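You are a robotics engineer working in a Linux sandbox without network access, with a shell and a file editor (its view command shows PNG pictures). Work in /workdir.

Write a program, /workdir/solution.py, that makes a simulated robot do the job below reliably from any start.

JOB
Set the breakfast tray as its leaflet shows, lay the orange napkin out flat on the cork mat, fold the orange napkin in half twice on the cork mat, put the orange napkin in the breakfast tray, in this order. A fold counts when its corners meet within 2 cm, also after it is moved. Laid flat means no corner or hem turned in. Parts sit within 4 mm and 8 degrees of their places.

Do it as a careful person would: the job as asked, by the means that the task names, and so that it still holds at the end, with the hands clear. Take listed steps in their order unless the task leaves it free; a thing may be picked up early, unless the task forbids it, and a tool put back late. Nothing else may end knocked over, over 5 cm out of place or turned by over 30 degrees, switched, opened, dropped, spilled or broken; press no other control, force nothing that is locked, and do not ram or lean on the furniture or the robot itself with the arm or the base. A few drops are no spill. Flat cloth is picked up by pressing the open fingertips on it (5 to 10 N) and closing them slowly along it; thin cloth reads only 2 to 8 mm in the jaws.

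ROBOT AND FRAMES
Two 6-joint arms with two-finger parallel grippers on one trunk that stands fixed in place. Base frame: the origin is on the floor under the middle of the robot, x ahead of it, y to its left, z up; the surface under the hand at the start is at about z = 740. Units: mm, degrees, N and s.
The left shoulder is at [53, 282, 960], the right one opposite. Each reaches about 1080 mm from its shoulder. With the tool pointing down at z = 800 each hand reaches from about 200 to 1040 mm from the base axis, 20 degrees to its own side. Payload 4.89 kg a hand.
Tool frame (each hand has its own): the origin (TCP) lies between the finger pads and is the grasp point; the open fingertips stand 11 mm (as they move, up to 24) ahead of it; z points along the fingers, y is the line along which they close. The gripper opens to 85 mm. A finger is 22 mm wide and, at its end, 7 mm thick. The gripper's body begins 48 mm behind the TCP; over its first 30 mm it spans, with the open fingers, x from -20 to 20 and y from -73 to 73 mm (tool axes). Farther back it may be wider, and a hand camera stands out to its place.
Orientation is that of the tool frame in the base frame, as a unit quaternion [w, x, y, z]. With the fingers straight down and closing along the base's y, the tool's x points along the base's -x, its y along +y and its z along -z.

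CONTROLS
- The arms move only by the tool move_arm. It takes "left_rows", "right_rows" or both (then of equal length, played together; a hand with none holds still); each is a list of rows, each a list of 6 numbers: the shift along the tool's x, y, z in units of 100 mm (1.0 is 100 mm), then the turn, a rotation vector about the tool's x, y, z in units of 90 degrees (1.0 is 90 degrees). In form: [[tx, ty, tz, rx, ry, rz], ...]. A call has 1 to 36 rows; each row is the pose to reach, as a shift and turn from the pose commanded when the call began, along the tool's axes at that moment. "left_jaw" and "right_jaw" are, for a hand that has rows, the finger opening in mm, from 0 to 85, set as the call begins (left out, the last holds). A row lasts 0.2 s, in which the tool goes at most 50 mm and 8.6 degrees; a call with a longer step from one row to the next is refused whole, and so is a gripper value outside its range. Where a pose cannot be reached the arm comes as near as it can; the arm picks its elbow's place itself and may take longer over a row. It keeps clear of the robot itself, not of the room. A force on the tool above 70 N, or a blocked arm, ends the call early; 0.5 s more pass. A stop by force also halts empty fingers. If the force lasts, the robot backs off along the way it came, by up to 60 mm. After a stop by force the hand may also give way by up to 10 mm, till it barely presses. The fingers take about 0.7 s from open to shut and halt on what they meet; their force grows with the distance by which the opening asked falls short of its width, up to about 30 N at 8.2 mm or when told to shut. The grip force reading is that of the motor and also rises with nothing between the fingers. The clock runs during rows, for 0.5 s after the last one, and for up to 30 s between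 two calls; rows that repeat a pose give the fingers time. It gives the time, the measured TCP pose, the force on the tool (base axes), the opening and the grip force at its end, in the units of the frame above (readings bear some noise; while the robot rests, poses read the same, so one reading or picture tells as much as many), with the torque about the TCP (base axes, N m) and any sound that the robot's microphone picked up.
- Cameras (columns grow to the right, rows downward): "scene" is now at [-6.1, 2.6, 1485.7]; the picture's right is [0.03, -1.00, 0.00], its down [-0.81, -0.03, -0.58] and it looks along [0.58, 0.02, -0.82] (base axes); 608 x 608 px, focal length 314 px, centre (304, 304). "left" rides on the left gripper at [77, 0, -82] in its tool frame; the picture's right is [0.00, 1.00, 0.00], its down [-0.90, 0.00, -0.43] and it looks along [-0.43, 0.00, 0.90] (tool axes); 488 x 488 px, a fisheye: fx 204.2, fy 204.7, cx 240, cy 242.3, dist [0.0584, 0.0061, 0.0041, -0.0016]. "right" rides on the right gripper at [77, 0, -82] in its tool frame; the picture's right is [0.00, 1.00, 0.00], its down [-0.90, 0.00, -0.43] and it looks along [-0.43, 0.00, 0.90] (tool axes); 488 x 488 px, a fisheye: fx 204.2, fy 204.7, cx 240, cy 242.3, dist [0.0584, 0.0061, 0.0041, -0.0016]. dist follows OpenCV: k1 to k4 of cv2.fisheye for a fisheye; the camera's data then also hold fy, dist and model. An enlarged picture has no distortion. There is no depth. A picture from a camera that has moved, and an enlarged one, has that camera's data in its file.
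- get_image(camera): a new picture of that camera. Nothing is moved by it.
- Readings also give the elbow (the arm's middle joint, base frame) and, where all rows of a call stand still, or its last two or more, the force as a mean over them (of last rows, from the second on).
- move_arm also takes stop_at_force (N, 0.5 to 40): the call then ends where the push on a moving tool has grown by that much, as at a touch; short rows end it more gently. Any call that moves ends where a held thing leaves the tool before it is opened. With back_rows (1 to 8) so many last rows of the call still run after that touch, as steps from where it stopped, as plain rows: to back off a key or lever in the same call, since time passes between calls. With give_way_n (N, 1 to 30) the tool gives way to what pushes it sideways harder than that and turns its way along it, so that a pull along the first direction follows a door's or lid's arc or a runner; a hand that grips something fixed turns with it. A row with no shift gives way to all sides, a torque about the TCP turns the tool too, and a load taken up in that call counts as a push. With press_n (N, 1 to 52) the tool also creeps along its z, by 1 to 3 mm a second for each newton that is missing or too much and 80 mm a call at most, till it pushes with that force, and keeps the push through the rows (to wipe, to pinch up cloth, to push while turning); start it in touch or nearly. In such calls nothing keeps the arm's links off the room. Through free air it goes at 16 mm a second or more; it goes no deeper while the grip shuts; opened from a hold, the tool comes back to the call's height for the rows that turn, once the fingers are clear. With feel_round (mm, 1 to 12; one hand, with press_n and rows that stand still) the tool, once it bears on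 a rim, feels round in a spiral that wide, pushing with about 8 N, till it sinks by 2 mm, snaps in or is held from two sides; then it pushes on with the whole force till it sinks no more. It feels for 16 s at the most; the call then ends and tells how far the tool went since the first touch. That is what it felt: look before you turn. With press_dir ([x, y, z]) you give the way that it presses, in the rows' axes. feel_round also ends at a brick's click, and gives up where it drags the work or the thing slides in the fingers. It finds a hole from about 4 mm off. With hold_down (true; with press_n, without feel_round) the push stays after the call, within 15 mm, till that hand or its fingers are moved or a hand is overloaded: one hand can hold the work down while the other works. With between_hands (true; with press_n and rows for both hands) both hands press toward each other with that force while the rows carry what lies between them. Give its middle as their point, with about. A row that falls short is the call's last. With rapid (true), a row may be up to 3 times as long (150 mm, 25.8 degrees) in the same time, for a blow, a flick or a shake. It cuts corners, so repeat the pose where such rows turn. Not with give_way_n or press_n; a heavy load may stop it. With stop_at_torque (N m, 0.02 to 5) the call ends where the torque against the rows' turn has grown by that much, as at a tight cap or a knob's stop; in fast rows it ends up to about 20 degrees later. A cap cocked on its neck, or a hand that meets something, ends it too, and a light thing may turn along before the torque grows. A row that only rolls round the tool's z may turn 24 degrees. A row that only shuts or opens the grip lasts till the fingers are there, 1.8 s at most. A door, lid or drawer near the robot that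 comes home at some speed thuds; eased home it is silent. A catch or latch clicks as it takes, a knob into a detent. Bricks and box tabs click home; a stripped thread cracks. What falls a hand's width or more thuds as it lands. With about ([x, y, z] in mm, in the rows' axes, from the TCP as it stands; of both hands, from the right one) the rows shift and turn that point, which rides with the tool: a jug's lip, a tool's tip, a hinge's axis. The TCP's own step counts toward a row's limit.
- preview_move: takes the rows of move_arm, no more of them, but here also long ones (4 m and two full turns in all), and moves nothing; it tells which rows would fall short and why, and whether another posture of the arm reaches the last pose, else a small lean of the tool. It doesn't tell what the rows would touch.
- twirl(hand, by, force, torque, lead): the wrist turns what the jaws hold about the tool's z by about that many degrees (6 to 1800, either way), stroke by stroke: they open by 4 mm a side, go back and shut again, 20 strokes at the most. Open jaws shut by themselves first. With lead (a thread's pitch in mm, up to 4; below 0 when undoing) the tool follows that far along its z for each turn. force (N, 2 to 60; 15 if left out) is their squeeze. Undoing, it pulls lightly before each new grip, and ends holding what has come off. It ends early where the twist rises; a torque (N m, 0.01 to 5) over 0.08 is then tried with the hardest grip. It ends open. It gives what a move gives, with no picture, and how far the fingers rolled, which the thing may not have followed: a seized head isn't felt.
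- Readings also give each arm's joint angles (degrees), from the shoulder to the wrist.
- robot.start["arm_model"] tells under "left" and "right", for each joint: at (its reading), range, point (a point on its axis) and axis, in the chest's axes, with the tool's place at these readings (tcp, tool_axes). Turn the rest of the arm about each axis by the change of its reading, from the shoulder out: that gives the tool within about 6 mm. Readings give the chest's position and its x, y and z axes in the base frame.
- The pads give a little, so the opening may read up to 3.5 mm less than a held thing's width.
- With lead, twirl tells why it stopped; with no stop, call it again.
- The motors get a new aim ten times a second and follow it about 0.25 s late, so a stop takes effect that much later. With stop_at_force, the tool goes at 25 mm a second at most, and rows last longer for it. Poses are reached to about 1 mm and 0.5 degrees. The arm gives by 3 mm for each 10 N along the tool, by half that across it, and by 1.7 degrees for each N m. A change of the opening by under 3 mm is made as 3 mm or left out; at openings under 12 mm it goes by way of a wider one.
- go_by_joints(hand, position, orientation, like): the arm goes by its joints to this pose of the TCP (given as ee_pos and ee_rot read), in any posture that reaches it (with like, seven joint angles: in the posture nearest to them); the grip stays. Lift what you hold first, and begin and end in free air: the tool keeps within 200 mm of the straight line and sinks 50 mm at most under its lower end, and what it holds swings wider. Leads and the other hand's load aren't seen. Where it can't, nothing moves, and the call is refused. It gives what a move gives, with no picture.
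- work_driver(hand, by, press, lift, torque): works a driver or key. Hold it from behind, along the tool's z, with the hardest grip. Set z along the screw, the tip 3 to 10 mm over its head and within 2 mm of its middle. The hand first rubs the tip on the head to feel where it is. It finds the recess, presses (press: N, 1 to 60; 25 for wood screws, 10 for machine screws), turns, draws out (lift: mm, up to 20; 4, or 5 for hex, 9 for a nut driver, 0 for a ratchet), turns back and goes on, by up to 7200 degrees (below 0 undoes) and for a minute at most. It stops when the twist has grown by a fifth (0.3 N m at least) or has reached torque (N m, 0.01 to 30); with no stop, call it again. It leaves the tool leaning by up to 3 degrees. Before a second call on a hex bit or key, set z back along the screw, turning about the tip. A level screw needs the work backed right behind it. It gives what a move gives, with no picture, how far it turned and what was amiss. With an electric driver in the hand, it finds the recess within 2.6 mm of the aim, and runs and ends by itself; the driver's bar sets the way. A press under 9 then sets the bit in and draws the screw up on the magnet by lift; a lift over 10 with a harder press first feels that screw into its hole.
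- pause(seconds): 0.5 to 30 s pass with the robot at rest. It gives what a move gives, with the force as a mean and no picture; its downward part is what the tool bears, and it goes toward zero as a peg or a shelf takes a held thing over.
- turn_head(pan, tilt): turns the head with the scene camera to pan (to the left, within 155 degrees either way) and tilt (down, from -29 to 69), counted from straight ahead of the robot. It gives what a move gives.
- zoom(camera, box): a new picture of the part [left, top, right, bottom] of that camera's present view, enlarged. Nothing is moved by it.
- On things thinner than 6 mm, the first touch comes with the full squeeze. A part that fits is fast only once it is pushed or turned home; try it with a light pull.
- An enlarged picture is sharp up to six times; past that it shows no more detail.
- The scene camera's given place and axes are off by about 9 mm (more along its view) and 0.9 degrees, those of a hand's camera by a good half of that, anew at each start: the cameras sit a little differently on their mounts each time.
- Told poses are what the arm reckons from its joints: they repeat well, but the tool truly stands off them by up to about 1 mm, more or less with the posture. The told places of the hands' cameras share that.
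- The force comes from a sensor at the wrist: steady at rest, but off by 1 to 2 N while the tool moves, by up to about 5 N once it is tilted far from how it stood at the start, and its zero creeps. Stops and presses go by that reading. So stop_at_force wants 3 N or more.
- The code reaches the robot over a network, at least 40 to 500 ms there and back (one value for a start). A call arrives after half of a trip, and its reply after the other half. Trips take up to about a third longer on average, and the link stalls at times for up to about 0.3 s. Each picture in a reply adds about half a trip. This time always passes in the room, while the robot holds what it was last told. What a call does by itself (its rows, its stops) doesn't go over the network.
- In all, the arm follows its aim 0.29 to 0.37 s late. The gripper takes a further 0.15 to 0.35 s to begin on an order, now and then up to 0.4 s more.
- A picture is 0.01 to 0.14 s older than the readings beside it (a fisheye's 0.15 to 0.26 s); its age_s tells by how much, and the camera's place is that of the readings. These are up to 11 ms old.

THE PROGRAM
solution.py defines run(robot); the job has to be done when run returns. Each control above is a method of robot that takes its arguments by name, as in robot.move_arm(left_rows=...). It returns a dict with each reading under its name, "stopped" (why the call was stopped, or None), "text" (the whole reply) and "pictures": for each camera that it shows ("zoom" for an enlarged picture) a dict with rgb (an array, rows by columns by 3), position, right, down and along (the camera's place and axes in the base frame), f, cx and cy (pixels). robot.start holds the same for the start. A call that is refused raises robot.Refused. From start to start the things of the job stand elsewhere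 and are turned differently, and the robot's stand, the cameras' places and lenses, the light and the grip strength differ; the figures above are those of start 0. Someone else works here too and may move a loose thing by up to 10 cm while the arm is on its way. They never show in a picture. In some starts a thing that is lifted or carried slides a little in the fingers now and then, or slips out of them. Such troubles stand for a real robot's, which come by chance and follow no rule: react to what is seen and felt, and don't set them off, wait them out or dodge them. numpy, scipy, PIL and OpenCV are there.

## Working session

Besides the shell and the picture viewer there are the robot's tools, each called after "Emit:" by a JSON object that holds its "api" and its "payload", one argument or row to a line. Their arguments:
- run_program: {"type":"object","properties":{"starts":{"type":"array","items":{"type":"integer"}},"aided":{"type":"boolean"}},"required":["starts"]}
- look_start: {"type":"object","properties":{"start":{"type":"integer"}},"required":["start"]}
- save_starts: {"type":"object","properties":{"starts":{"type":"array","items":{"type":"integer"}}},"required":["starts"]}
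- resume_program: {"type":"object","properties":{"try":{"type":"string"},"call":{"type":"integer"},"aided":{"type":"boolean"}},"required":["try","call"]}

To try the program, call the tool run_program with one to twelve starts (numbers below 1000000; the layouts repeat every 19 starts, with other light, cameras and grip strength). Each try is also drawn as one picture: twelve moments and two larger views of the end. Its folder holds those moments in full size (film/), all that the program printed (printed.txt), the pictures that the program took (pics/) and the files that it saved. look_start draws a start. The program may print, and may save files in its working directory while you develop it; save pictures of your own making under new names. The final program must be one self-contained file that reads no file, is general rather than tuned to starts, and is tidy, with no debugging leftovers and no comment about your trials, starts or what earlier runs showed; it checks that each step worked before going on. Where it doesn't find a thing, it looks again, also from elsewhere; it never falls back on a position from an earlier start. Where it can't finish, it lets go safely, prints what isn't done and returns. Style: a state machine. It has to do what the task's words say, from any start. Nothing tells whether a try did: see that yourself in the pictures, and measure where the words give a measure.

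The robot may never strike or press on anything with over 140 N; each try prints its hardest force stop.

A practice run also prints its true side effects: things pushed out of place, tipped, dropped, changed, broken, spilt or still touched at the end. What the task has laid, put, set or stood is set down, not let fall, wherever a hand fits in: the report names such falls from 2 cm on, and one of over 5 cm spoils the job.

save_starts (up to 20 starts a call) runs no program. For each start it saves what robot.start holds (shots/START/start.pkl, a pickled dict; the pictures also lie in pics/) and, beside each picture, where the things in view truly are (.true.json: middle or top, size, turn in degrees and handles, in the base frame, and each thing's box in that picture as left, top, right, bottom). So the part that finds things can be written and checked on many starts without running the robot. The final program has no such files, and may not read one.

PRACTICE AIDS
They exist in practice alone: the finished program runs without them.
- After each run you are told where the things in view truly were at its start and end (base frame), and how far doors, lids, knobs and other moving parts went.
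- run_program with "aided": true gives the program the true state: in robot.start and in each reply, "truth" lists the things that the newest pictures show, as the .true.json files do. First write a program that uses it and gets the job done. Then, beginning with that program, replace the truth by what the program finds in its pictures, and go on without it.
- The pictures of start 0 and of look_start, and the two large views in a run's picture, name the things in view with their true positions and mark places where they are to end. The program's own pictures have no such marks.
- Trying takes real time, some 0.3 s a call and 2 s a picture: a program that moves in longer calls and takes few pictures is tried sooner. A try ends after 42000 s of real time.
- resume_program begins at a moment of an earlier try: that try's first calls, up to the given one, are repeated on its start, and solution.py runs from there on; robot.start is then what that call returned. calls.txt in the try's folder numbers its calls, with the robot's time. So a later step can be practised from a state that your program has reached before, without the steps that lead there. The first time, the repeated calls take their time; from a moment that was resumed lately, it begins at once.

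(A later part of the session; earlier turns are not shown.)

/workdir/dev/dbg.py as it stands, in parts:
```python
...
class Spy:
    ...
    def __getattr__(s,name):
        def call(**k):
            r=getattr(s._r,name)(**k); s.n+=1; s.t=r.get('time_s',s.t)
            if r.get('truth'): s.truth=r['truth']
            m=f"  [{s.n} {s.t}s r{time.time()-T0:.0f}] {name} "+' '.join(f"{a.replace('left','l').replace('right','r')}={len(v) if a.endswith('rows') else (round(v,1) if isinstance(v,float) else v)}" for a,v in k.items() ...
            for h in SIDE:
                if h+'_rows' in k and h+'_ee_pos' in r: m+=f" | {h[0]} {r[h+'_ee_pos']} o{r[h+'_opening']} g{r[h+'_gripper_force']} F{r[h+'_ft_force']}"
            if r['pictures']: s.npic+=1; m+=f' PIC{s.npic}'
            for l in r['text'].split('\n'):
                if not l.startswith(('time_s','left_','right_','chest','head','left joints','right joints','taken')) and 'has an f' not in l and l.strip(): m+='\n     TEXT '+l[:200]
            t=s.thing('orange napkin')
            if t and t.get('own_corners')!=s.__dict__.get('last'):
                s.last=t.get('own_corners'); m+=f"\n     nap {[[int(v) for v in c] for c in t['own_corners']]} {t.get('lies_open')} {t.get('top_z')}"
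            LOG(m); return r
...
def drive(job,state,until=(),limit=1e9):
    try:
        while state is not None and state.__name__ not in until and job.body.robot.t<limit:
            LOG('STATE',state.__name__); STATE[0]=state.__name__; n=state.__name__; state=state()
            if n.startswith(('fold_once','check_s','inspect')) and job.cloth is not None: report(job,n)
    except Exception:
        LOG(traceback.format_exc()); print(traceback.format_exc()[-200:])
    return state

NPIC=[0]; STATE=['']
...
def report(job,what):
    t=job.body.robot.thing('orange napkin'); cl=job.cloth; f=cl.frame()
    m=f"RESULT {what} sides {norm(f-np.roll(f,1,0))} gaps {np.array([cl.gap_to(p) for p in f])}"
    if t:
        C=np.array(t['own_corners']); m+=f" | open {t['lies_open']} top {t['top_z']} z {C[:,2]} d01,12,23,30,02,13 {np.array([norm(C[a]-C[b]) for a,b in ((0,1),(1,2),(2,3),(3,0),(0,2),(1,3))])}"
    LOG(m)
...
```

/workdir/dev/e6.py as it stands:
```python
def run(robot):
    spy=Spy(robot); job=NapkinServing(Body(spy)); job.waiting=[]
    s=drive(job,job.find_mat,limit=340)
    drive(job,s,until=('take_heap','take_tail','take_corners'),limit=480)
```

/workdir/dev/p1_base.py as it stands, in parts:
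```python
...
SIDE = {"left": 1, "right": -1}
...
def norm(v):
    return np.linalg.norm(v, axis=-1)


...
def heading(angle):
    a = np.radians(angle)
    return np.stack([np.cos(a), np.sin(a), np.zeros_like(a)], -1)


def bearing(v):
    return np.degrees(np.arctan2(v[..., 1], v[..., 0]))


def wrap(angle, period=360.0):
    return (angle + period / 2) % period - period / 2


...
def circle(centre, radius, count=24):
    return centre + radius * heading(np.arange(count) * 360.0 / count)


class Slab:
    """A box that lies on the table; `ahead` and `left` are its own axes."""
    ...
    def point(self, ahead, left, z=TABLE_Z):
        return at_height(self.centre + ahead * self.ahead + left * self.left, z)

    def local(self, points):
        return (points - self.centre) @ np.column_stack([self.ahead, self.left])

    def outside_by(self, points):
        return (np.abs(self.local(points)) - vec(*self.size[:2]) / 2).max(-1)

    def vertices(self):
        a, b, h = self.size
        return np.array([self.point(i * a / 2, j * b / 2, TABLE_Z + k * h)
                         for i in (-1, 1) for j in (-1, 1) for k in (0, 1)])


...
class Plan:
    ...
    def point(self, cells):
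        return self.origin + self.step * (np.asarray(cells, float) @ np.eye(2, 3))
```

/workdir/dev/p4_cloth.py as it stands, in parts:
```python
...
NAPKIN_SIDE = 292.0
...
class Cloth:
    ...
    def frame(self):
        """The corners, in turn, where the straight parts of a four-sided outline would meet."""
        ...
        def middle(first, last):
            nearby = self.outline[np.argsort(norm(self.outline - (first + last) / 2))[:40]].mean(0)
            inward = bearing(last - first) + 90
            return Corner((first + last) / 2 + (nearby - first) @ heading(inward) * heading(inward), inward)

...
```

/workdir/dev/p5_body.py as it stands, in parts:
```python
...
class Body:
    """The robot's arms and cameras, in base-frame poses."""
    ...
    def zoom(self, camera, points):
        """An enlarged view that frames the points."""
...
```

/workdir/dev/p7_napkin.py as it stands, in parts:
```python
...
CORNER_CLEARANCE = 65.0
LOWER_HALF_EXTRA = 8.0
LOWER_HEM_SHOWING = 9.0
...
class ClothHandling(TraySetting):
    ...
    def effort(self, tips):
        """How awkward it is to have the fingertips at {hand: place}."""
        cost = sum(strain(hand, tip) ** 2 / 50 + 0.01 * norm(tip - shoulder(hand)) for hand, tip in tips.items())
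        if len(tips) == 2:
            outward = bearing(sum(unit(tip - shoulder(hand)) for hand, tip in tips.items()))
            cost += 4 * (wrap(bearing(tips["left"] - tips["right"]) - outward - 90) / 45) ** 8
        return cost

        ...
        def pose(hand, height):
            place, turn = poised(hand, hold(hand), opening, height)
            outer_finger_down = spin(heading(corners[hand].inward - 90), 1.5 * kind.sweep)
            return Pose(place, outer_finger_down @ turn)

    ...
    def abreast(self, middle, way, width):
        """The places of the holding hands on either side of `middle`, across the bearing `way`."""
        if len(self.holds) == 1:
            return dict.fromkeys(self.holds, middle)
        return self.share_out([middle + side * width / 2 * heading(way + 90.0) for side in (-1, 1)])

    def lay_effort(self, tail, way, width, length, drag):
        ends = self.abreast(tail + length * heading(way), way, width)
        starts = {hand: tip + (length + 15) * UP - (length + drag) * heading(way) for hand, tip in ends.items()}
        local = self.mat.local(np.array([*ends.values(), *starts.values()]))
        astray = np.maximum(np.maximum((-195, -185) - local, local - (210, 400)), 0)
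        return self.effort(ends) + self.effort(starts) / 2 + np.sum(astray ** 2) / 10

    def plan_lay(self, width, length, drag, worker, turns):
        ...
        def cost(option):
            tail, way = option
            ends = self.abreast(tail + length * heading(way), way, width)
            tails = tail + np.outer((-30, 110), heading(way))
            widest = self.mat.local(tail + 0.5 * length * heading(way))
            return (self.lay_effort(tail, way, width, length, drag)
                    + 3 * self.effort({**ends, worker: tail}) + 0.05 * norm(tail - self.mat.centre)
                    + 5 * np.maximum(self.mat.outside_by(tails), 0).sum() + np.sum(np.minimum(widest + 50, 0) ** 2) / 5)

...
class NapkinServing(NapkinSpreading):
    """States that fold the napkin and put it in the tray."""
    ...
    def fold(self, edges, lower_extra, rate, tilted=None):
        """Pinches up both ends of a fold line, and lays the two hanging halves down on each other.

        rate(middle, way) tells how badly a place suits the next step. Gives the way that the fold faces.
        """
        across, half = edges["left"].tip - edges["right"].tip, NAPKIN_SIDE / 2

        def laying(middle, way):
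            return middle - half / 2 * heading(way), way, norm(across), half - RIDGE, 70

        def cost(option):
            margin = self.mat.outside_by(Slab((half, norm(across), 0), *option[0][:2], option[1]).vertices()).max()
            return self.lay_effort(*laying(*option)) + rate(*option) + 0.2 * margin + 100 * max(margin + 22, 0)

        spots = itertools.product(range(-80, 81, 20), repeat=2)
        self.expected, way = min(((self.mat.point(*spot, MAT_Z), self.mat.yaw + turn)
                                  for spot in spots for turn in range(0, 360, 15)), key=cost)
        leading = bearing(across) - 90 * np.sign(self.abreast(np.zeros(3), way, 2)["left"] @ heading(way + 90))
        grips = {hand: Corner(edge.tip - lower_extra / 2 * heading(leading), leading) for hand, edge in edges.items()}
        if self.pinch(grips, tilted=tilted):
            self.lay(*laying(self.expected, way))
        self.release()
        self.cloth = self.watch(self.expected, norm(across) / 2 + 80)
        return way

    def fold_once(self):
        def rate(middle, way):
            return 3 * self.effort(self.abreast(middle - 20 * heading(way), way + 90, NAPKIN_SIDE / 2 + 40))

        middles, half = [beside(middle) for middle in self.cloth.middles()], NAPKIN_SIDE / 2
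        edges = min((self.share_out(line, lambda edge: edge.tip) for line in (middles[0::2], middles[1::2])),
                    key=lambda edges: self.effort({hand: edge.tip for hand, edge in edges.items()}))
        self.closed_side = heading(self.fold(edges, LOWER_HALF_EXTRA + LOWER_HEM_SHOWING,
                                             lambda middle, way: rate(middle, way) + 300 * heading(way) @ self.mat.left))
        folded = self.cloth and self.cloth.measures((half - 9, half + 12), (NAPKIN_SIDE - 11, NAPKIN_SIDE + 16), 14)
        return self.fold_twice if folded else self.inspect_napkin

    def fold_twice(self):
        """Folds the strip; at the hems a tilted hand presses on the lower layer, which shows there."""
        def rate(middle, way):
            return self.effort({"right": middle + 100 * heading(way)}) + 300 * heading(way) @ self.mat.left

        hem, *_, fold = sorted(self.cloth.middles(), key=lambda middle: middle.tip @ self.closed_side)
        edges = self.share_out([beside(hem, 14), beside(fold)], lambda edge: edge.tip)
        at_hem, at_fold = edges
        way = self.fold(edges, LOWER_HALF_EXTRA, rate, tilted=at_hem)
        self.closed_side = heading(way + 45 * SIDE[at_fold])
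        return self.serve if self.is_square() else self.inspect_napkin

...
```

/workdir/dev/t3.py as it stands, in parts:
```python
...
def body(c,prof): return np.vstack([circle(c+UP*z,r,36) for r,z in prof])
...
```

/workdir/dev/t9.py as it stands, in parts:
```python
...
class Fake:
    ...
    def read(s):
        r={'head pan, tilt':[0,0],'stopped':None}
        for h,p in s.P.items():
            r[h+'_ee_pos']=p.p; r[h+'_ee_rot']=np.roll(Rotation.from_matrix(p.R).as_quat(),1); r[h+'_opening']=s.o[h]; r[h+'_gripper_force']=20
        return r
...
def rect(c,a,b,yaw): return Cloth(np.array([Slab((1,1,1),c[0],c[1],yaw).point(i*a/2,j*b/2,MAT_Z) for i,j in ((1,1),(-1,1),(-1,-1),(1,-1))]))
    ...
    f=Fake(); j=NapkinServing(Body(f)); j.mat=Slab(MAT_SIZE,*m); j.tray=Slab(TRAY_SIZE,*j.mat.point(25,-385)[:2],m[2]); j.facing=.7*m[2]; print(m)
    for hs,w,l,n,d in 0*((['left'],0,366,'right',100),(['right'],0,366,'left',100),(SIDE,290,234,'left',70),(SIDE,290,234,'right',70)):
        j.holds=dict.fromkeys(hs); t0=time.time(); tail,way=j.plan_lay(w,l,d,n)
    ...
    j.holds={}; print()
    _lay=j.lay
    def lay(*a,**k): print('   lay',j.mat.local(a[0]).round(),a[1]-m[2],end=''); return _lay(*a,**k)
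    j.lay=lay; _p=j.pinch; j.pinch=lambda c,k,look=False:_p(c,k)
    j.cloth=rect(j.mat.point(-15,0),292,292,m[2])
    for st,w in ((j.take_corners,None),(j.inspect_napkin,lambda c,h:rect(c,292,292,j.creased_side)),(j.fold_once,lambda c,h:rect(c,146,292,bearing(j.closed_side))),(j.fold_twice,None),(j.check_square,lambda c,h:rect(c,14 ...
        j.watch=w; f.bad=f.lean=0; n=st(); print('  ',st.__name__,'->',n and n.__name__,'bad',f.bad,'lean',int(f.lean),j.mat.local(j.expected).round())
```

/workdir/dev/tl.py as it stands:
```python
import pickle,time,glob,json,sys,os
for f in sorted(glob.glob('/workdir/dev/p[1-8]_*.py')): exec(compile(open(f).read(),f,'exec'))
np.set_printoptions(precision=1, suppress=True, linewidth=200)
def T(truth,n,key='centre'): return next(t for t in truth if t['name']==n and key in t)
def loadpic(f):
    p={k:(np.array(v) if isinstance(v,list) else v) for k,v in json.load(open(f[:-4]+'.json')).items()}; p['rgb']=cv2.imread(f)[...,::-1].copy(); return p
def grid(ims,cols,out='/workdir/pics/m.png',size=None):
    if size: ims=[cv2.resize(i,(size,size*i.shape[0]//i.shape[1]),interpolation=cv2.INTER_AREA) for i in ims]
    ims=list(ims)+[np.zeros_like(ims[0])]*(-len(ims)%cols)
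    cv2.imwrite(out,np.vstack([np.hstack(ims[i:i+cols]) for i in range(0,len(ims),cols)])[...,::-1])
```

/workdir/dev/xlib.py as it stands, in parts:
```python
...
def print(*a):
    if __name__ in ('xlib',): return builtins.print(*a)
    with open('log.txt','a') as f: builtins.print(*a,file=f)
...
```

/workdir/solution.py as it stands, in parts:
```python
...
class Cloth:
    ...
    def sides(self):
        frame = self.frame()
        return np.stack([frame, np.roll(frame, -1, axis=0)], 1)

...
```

```bash
cd /workdir/dev; python3 - <<'P'
s=open('p7_napkin.py').read()
s=s.replace('''        leading = bearing(across) - 90 * np.sign(self.abreast(np.zeros(3), way, 2)["left"] @ heading(way + 90))
''','''        sense = np.sign((self.abreast(self.expected, way, half)["left"] - self.expected) @ heading(way + 90))
        leading = bearing(across) - 90 * sense
''')
s=s.replace('''        return way

    def fold_once''','''        self.closed_side = heading(way - 45 * sense * SIDE.get(tilted, 0))

    def fold_once''')
s=s.replace(" Gives the way that the fold faces.","")
s=s.replace('''            return 3 * self.effort(self.abreast(middle - 20 * heading(way), way + 90, NAPKIN_SIDE / 2 + 40))
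''','''            ends = self.abreast(middle - 20 * heading(way), way + 90, NAPKIN_SIDE / 2 + 40)
            return 3 * self.effort(ends) + 30 * heading(way) @ self.mat.left + 60 * (heading(way) @ self.mat.ahead < 0)
''')
s=s.replace('''        self.closed_side = heading(self.fold(edges, LOWER_HALF_EXTRA + LOWER_HEM_SHOWING,
                                             lambda middle, way: rate(middle, way) + 300 * heading(way) @ self.mat.left))
''','''        self.fold(edges, LOWER_HALF_EXTRA + LOWER_HEM_SHOWING, rate)
''')
s=s.replace('''        at_hem, at_fold = edges
        way = self.fold(edges, LOWER_HALF_EXTRA, rate, tilted=at_hem)
        self.closed_side = heading(way + 45 * SIDE[at_fold])
''','''        self.fold(edges, LOWER_HALF_EXTRA, rate, tilted=next(iter(edges)))
''')
s=s.replace("+ 300 * heading(way) @ self.mat.left\n","+ 60 * heading(way) @ self.mat.left\n")
s=s.replace("LOWER_HALF_EXTRA = 8.0","LOWER_HALF_EXTRA = 4.0")
open('p7_napkin.py','w').write(s)
t=open('t9.py').read()
t=t[:t.index("    for hs,w,l,n,d")]+'''    _lay=j.lay
    def lay(*a,**k): print(' [',j.mat.local(a[0]).round(),a[1]-m[2],end=']'); return _lay(*a,**k)
    j.lay=lay; _w=j.watch
    class V: pass
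    j.body.zoom=lambda *a:None
    shape=[None]
    def find_cloth(v,c,h): return shape[0](c)
    j.cloth=rect(j.mat.point(0,300),150,150,0); last=[0]
    def way(): return wayv[0]
    wayv=[0]
    def lay2(*a,**k): wayv[0]=a[1]; return lay(*a,**k)
    j.lay=lay2
    sq=lambda c:rect(c,292,292,m[2])
    for st,w in (('take_heap',0),('draw_out',lambda c:rect(c,130,130,way()+45)),('take_edge',0),('draw_out',lambda c:rect(c,150,150,way()+45)),('take_edge',0),
        ('lay_across',lambda c:rect(c,170,170,way()+45)),('take_next_edge',0),('lay_across',lambda c:rect(c,220,292,way())),('inspect_napkin',lambda c:rect(c,220,292,way())),('take_sides',0),
        ('spread',lambda c:rect(j.mat.point(-140,0),180,292,m[2])),('slide_back',0),('inspect_napkin',sq),('fold_once',lambda c:rect(c,150,292,way())),('fold_twice',lambda c:rect(c,146,146,way())),('serve',0),('check_served',lambda c:rect(c,146,146,m[2]+45))):
        shape[0]=w; f.bad=f.lean=0; t0=time.time(); print('  ',st,end=''); n=getattr(j,st)(); print(' >',n and n.__name__[:9],'BAD%d'%f.bad if f.bad else '','lean%d'%f.lean if f.lean>1 else '','%.0fs'%(time.time()-t0) if time.time()-t0>1 else '',end=';')
    print()
'''
open('t9.py','w').write(t)
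P
python3 t9.py; cat p2_see.py
```

```text
(463, 125, 0)
   take_heap > draw_out   ;   draw_out [ [0. 0.] 105] > take_edge   ;   take_edge > draw_out   ;   draw_out [ [ 30. -30.] 105] > take_edge   ;   take_edge > lay_acros   ;   lay_across [ [-60.  60.] -15] > take_next   ;   take_next_edge > lay_acros   ;   lay_across [ [-60. -30.] 45] > inspect_n   ;   inspect_napkin > take_side   ;   take_sides > spread   ;   spread [ [-44.  -0.] 180] > slide_bac  lean15 ;   slide_back > inspect_n   ;   inspect_napkin > fold_once   ;   fold_once [ [-63.  37.] 330] > fold_twic   2s;   fold_twice [ [52. 52.] 225] > serve  lean20 1s;   serve > check_ser  lean1 ;   check_served > None   ;
(613, -25, 0)
   take_heap > draw_out   ;   draw_out [ [0. 0.] 105] > take_edge   ;   take_edge > draw_out   ;   draw_out [ [ 0. 30.] 105] > take_edge   ;   take_edge > lay_acros   ;   lay_across [ [-60.  60.] -30] > take_next   ;   take_next_edge > lay_acros   ;   lay_across [ [-60. -30.] 30] > inspect_n   ;   inspect_napkin > take_side   ;   take_sides > spread   ;   spread [ [-44.  -0.] 180] > slide_bac   ;   slide_back > inspect_n   ;   inspect_napkin > fold_once   ;   fold_once [ [-52.  52.] 315] > fold_twic   2s;   fold_twice [ [-52.  52.] 315] > serve  lean20 1s;   serve > check_ser  lean1 ;   check_served > None   ;
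(713, 125, 0)
   take_heap > draw_out   ;   draw_out [ [0. 0.] 105] > take_edge   ;   take_edge > draw_out   ;   draw_out [ [0. 0.] 105] > take_edge   ;   take_edge > lay_acros   ;   lay_across [ [-90.  60.] -15] > take_next  lean3 ;   take_next_edge > lay_acros   ;   lay_across [ [-90. -30.] 15] > inspect_n  lean1 ;   inspect_napkin > take_side   ;   take_sides > spread   ;   spread [ [-44.  -0.] 180] > slide_bac   ;   slide_back > inspect_n   ;   inspect_napkin > fold_once   ;   fold_once [ [-52.  52.] 315] > fold_twic   2s;   fold_twice [ [-83.  17.] 330] > serve  lean20 1s;   serve > check_ser  lean1 ;   check_served > None   ;
(813, 175, 0)
   take_heap > draw_out   ;   draw_out [ [-60. -90.] 75] > take_edge   ;   take_edge > draw_out   ;   draw_out [ [-90. -60.] 75] > take_edge   ;   take_edge > lay_acros   ;   lay_across [ [-90.  30.] -30] > take_next  lean14 ;   take_next_edge > lay_acros   ;   lay_across [ [-120.  -60.] 15] > inspect_n  lean18 ;   inspect_napkin > take_side   ;   take_sides > spread   ;   spread [ [-44.  -0.] 180] > slide_bac  lean12 ;   slide_back > inspect_n   ;   inspect_napkin > fold_once   ;   fold_once [ [-72.  32.] 315] > fold_twic   1s;   fold_twice [ [-112.   -8.] 315] > serve  lean40 ;   serve > check_ser  lean1 ;   check_served > None   ;
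(663, -486, -45)
   take_heap > draw_out   ;   draw_out [ [-120.  150.] 315] > take_edge   ;   take_edge > draw_out   ;   draw_out [ [-120.  150.] 300] > take_edge   ;   take_edge > lay_acros  lean40 ;   lay_across [ [-120.  -30.] 45] > take_next  lean34 ;   take_next_edge > lay_acros   ;   lay_across [ [-120.  150.] 15] > inspect_n  lean50 ;   inspect_napkin > take_side   ;   take_sides > spread  lean40 ;   spread [ [-44.  -0.] 180] > slide_bac  lean60 ;   slide_back > inspect_n   ;   inspect_napkin > fold_once   ;   fold_once [ [-131.   19.] 345] > fold_twic  lean48 1s;   fold_twice [ [-61. 151.] 255] > serve  lean20 1s;   serve > check_ser  lean1 ;   check_served > None   ;
# ----------------------------------------------------- colours and outlines

class Colours:
    """A picture's colours, with the cast of its grey surfaces taken out."""

    def __init__(self, rgb):
        image = cv2.GaussianBlur(np.float32(rgb), (0, 0), 0.8)
        high, low = image.max(-1), image.min(-1)
        grey = image[(high - low < 0.22 * high) & (high > 60) & (high < 245)]
        if len(grey) > 2000:
            image /= np.median(grey / grey.mean(1, keepdims=True), axis=0)
        self.hue, self.saturation, self.value = cv2.split(cv2.cvtColor(image, cv2.COLOR_RGB2HSV))
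        self.image, self.light, self.warmth = image, image.mean(-1), image[..., 0] - image[..., 2]

    def mask(self, low_hue, high_hue, saturation):
        in_range = (self.hue - low_hue) % 360 < high_hue - low_hue
        return np.uint8(in_range & (self.saturation > saturation) & (self.value > 25))


def disc(radius):
    return cv2.getStructuringElement(cv2.MORPH_ELLIPSE, (2 * int(radius) + 1,) * 2)


def outlines(mask):
    found, _ = cv2.findContours(mask, cv2.RETR_EXTERNAL, cv2.CHAIN_APPROX_NONE)
    return sorted(found, key=cv2.contourArea, reverse=True)


def match_edges(view, image, vertices, reach, spacing=3.0):
    """Finds where `image` falls off within `reach` of a convex body's outline, its shaded foot left out.

    Gives the outline points as weights on the vertices, their outward normals,
    the matching pixels, and the share of the outline that was matched.
    """
    pixels = view.project(vertices)
    hull = cv2.convexHull(np.float32(pixels), returnPoints=False).ravel()
    weights, normals = [], []
    for a, b in zip(hull, np.roll(hull, -1)):
        side = pixels[b] - pixels[a]
        count = int(np.clip(norm(side) / spacing, 1, 120))
        part = np.zeros((count, len(vertices)))
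        part[:, b] = (np.arange(count) + 0.5) / count
        part[:, a] = 1 - part[:, b]
        normal = unit(vec(side[1], -side[0]))
        weights.append(part)
        normals.append(np.tile(normal * np.sign(normal @ (pixels[a] - pixels.mean(0))), (count, 1)))
    weights, normals = np.vstack(weights), np.vstack(normals)
    start = view.project(weights @ vertices)
    reach = max(1.5, reach * view.pixels_per_mm(vertices[:, 2].max()))
    steps = np.arange(-reach - 1, reach + 1.1, 0.5)
    fall = -np.gradient(sample(image, start[:, None] + steps[:, None] * normals[:, None]), axis=1)
    best = np.argmax(fall[:, 1:-1], axis=1) + 1
    before, peak, after = (fall[np.arange(len(best)), best + k] for k in (-1, 0, 1))
    offset = steps[best] + 0.25 * (after - before) / np.maximum(2 * peak - before - after, 1e-6)
    found = start + offset[:, None] * normals
    heights = weights @ vertices[:, 2]
    clear = (heights > vertices[:, 2].max() - 4) | (heights > TABLE_Z + 20)
    good = clear & (peak > 1.5) & (peak >= np.maximum(before, after)) & view.holds(found, 4)
    return weights[good], normals[good], found[good], good.sum() / max(clear.sum(), 1)


def fit_outlines(model, start, spread, reaches):
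    """Fits parameters so that the bodies of model(x) = [(view, image, vertices)] meet their edges.

    `spread` is how far each parameter is expected to stray from `start`.
    Gives the parameters and, for each body, the share of its outline that was seen.
    """
    x = start
    for reach in reaches:
        matches = [match_edges(*body, reach) for body in model(x)]

        def residuals(y):
            gaps = [np.sum((view.project(weights @ vertices) - pixels) * normals, 1)
                    for (view, _, vertices), (weights, normals, pixels, _) in zip(model(y), matches)]
            gaps = np.concatenate(gaps)
            soft = max(0.5, reach / 2)
            return np.r_[gaps / (1 + (gaps / soft) ** 2) ** 0.4, 2.0 * (y - start) / spread]

        x = least_squares(residuals, x, x_scale=spread, max_nfev=12).x
    return x, [match_edges(*body, 0.7)[3] for body in model(x)]


# ------------------------------------------------------------ mat and tray

def find_slab(view, size, around, facing):
    """The wood- or cork-coloured rectangle of this size that the view shows, or None."""
    plan = Plan(at_height(around, TABLE_Z + size[2] / 2), 800, 3.0)
    mask = view.sample(Colours(view.rgb).mask(20, 50, 0.3), plan.points)
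    mask = cv2.morphologyEx(cv2.morphologyEx(mask, cv2.MORPH_CLOSE, disc(1)), cv2.MORPH_OPEN, disc(11))
    best, least = None, 0.2
    for outline in outlines(mask):
        cell, sides, angle = cv2.minAreaRect(outline)
        if cv2.contourArea(outline) < 0.7 * sides[0] * sides[1]:
            continue
        yaw = facing + wrap(angle - facing, 90.0)
        if abs(wrap(yaw - angle, 180.0)) > 45:
            sides = sides[::-1]
        misfit = np.abs(np.log(vec(*sides) * plan.step / size[:2])).max()
        if misfit < least:
            best, least = Slab(size, *plan.point(cell)[:2], yaw), misfit
    return best


def refine_slab(view, slab, reaches=(12, 4, 1.5)):
    """The slab fitted to its edges in the view, and the share of them that was seen."""
    warmth = Colours(view.rgb).warmth
    place, seen = fit_outlines(lambda x: [(view, warmth, Slab(slab.size, *x).vertices())],
                               slab.place, vec(30, 30, 8), reaches)
    return Slab(slab.size, *place), seen[0]


def calibrate(pictures, mat, tray):
    """Fits the cameras' mounting errors and both slabs to pictures [(camera, picture)].

    Gives the errors by camera, the mat, the tray, and how much of the worse seen outline was matched.
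    """
    cameras = sorted({camera for camera, _ in pictures})
    warmths = [Colours(picture["rgb"]).warmth for _, picture in pictures]

    def unpack(x):
        return dict(zip(cameras, x[6:].reshape(-1, 6))), Slab(MAT_SIZE, *x[:3]), Slab(TRAY_SIZE, *x[3:6])

    def model(x):
        errors, *slabs = unpack(x)
        views = [View(picture, errors[camera]) for camera, picture in pictures]
        return [(view, warmth, slab.vertices()) for view, warmth in zip(views, warmths) for slab in slabs]

    start = np.r_[mat.place, tray.place, np.zeros(6 * len(cameras))]
    spread = np.r_[(30, 30, 5) * 2, (5, 5, 7, 0.6, 0.6, 0.6) * len(cameras)]
    x, seen = fit_outlines(model, start, spread, (22, 14, 7, 3, 1.5, 1))
    return (*unpack(x), min(max(seen[0::2]), max(seen[1::2])))

/workdir/dev/p4_cloth.py:39: RuntimeWarning: invalid value encountered in arccos
  return Corner(tip, bearing(inward), np.degrees(np.arccos(sides[0] @ sides[1])), index)
```

```bash
cd /workdir/dev; python3 - <<'P'
s=open('p7_napkin.py').read()
s=s.replace("3 * self.effort({**ends, worker: tail}) + 0.05 * norm(tail - self.mat.centre)","3 * self.effort({**ends, worker: (tail + ends.get(worker, tail)) / 2})\n                    + 0.05 * norm(tail - self.mat.centre)")
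s=s.replace('''            margin = self.mat.outside_by(Slab((half, norm(across), 0), *option[0][:2], option[1]).vertices()).max()
            return self.lay_effort(*laying(*option)) + rate(*option) + 0.2 * margin + 100 * max(margin + 22, 0)
''','''            middle, way = option
            margin = self.mat.outside_by(Slab((half, norm(across), 0), *middle[:2], way).vertices()).max()
            ends = self.abreast(middle, way, half)
            return (self.lay_effort(*laying(middle, way)) + rate(middle, way) + 0.2 * margin + 100 * max(margin + 22, 0)
                    + 0.4 * abs(wrap(bearing(ends["left"] - ends["right"]) - bearing(across))))
''')
s=s.replace("spots = itertools.product(range(-80, 81, 20), repeat=2)","spots = itertools.product((-75, -45, -15, 0, 15, 45, 75), repeat=2)")
open('p7_napkin.py','w').write(s)
s=open('p4_cloth.py').read()
s=s.replace("np.degrees(np.arccos(sides[0] @ sides[1]))","abs(wrap(bearing(sides[0]) - bearing(sides[1])))")
open('p4_cloth.py','w').write(s)
s=open('dbg.py').read()
s=s.replace("if n.startswith(('fold_once','check_s','inspect')) and job.cloth is not None: report(job,n)","""if n.startswith(('fold_','check_s','inspect')) and job.cloth:
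                report(job,n)
                if not n.startswith('ins'):
                    h=min(SIDE,key=lambda h:job.body.pose(h).p[2])
                    for p in sorted(job.cloth.frame(),key=lambda p:p@job.closed_side)[:1+(n=='fold_once')]:
                        v=job.body.zoom(h,circle(p,60)); NPIC[0]+=1; cv2.imwrite('c%02dz.jpg'%NPIC[0],v.rgb[...,::-1])""")
s=s.replace("""F{r[h+'_ft_force']}\"""","""F{r[h+'_ft_force']}\"+(f" M{r[h+'_moment']}" if STATE[0]=='seat_part' else '')""")
open('dbg.py','w').write(s)
open('e6.py','w').write('''def run(robot):
    spy=Spy(robot); job=NapkinServing(Body(spy)); job.waiting=[]
    s=drive(job,job.find_mat,limit=300)
    drive(job,s,until=('take_heap','take_edge','take_sides'),limit=420)
''')
P
python3 t9.py | sed 's/ > [a-z_N]*//g; s/  */ /g'; cd ..; ./mk p1_base.py p2_see.py p3_parts.py p4_cloth.py p5_body.py p6_tray.py p7_napkin.py dbg.py e6.py
```

```text
(463, 125, 0)
 take_heap ; draw_out [ [0. 0.] 105] ; take_edge ; draw_out [ [ 30. -30.] 105] ; take_edge ; lay_across [ [-60. 30.] -15] ; take_next_edge ; lay_across [ [-60. -30.] 30] ; inspect_napkin ; take_sides ; spread [ [-44. -0.] 180] lean16 ; slide_back ; inspect_napkin ; fold_once [ [-63. 37.] 330] 1s; fold_twice [ [52. 52.] 225] lean20 ; serve lean1 ; check_served ;
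(613, -25, 0)
 take_heap ; draw_out [ [0. 0.] 105] ; take_edge ; draw_out [ [ 0. 30.] 105] ; take_edge ; lay_across [ [-90. 30.] -15] ; take_next_edge ; lay_across [ [-90. -0.] 15] ; inspect_napkin ; take_sides ; spread [ [-44. -0.] 180] ; slide_back ; inspect_napkin ; fold_once [ [-52. 52.] 315] 1s; fold_twice [ [52. 52.] 225] lean20 ; serve lean1 ; check_served ;
(713, 125, 0)
 take_heap ; draw_out [ [0. 0.] 105] ; take_edge ; draw_out [ [0. 0.] 105] ; take_edge ; lay_across [ [-120. -30.] 0] lean3 ; take_next_edge ; lay_across [ [-120. -30.] 0] ; inspect_napkin ; take_sides ; spread [ [-44. -0.] 180] ; slide_back ; inspect_napkin ; fold_once [ [-37. 37.] 315] ; fold_twice [ [-78. 22.] 330] lean20 ; serve lean1 ; check_served ;
(813, 175, 0)
 take_heap ; draw_out [ [-60. -90.] 75] ; take_edge ; draw_out [ [-90. -60.] 75] ; take_edge ; lay_across [ [-90. 30.] -30] lean14 ; take_next_edge ; lay_across [ [-120. -60.] 0] lean4 ; inspect_napkin ; take_sides ; spread [ [-44. -0.] 180] lean12 ; slide_back ; inspect_napkin ; fold_once [ [-67. 37.] 315] ; fold_twice [ [-108. -38.] 330] lean40 ; serve lean1 ; check_served ;
(663, -486, -45)
 take_heap ; draw_out [ [-120. 150.] 315] ; take_edge ; draw_out [ [-120. 150.] 300] ; take_edge lean40 ; lay_across [ [-120. -30.] 45] lean34 ; take_next_edge ; lay_across [ [-120. 60.] 45] lean18 ; inspect_napkin ; take_sides ; spread [ [-44. -0.] 180] lean60 ; slide_back ; inspect_napkin ; fold_once [ [-148. 15.] 0] lean36 ; fold_twice [ [-56. 146.] 255] lean20 ; serve lean1 ; check_served ;
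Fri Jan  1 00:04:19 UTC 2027
```

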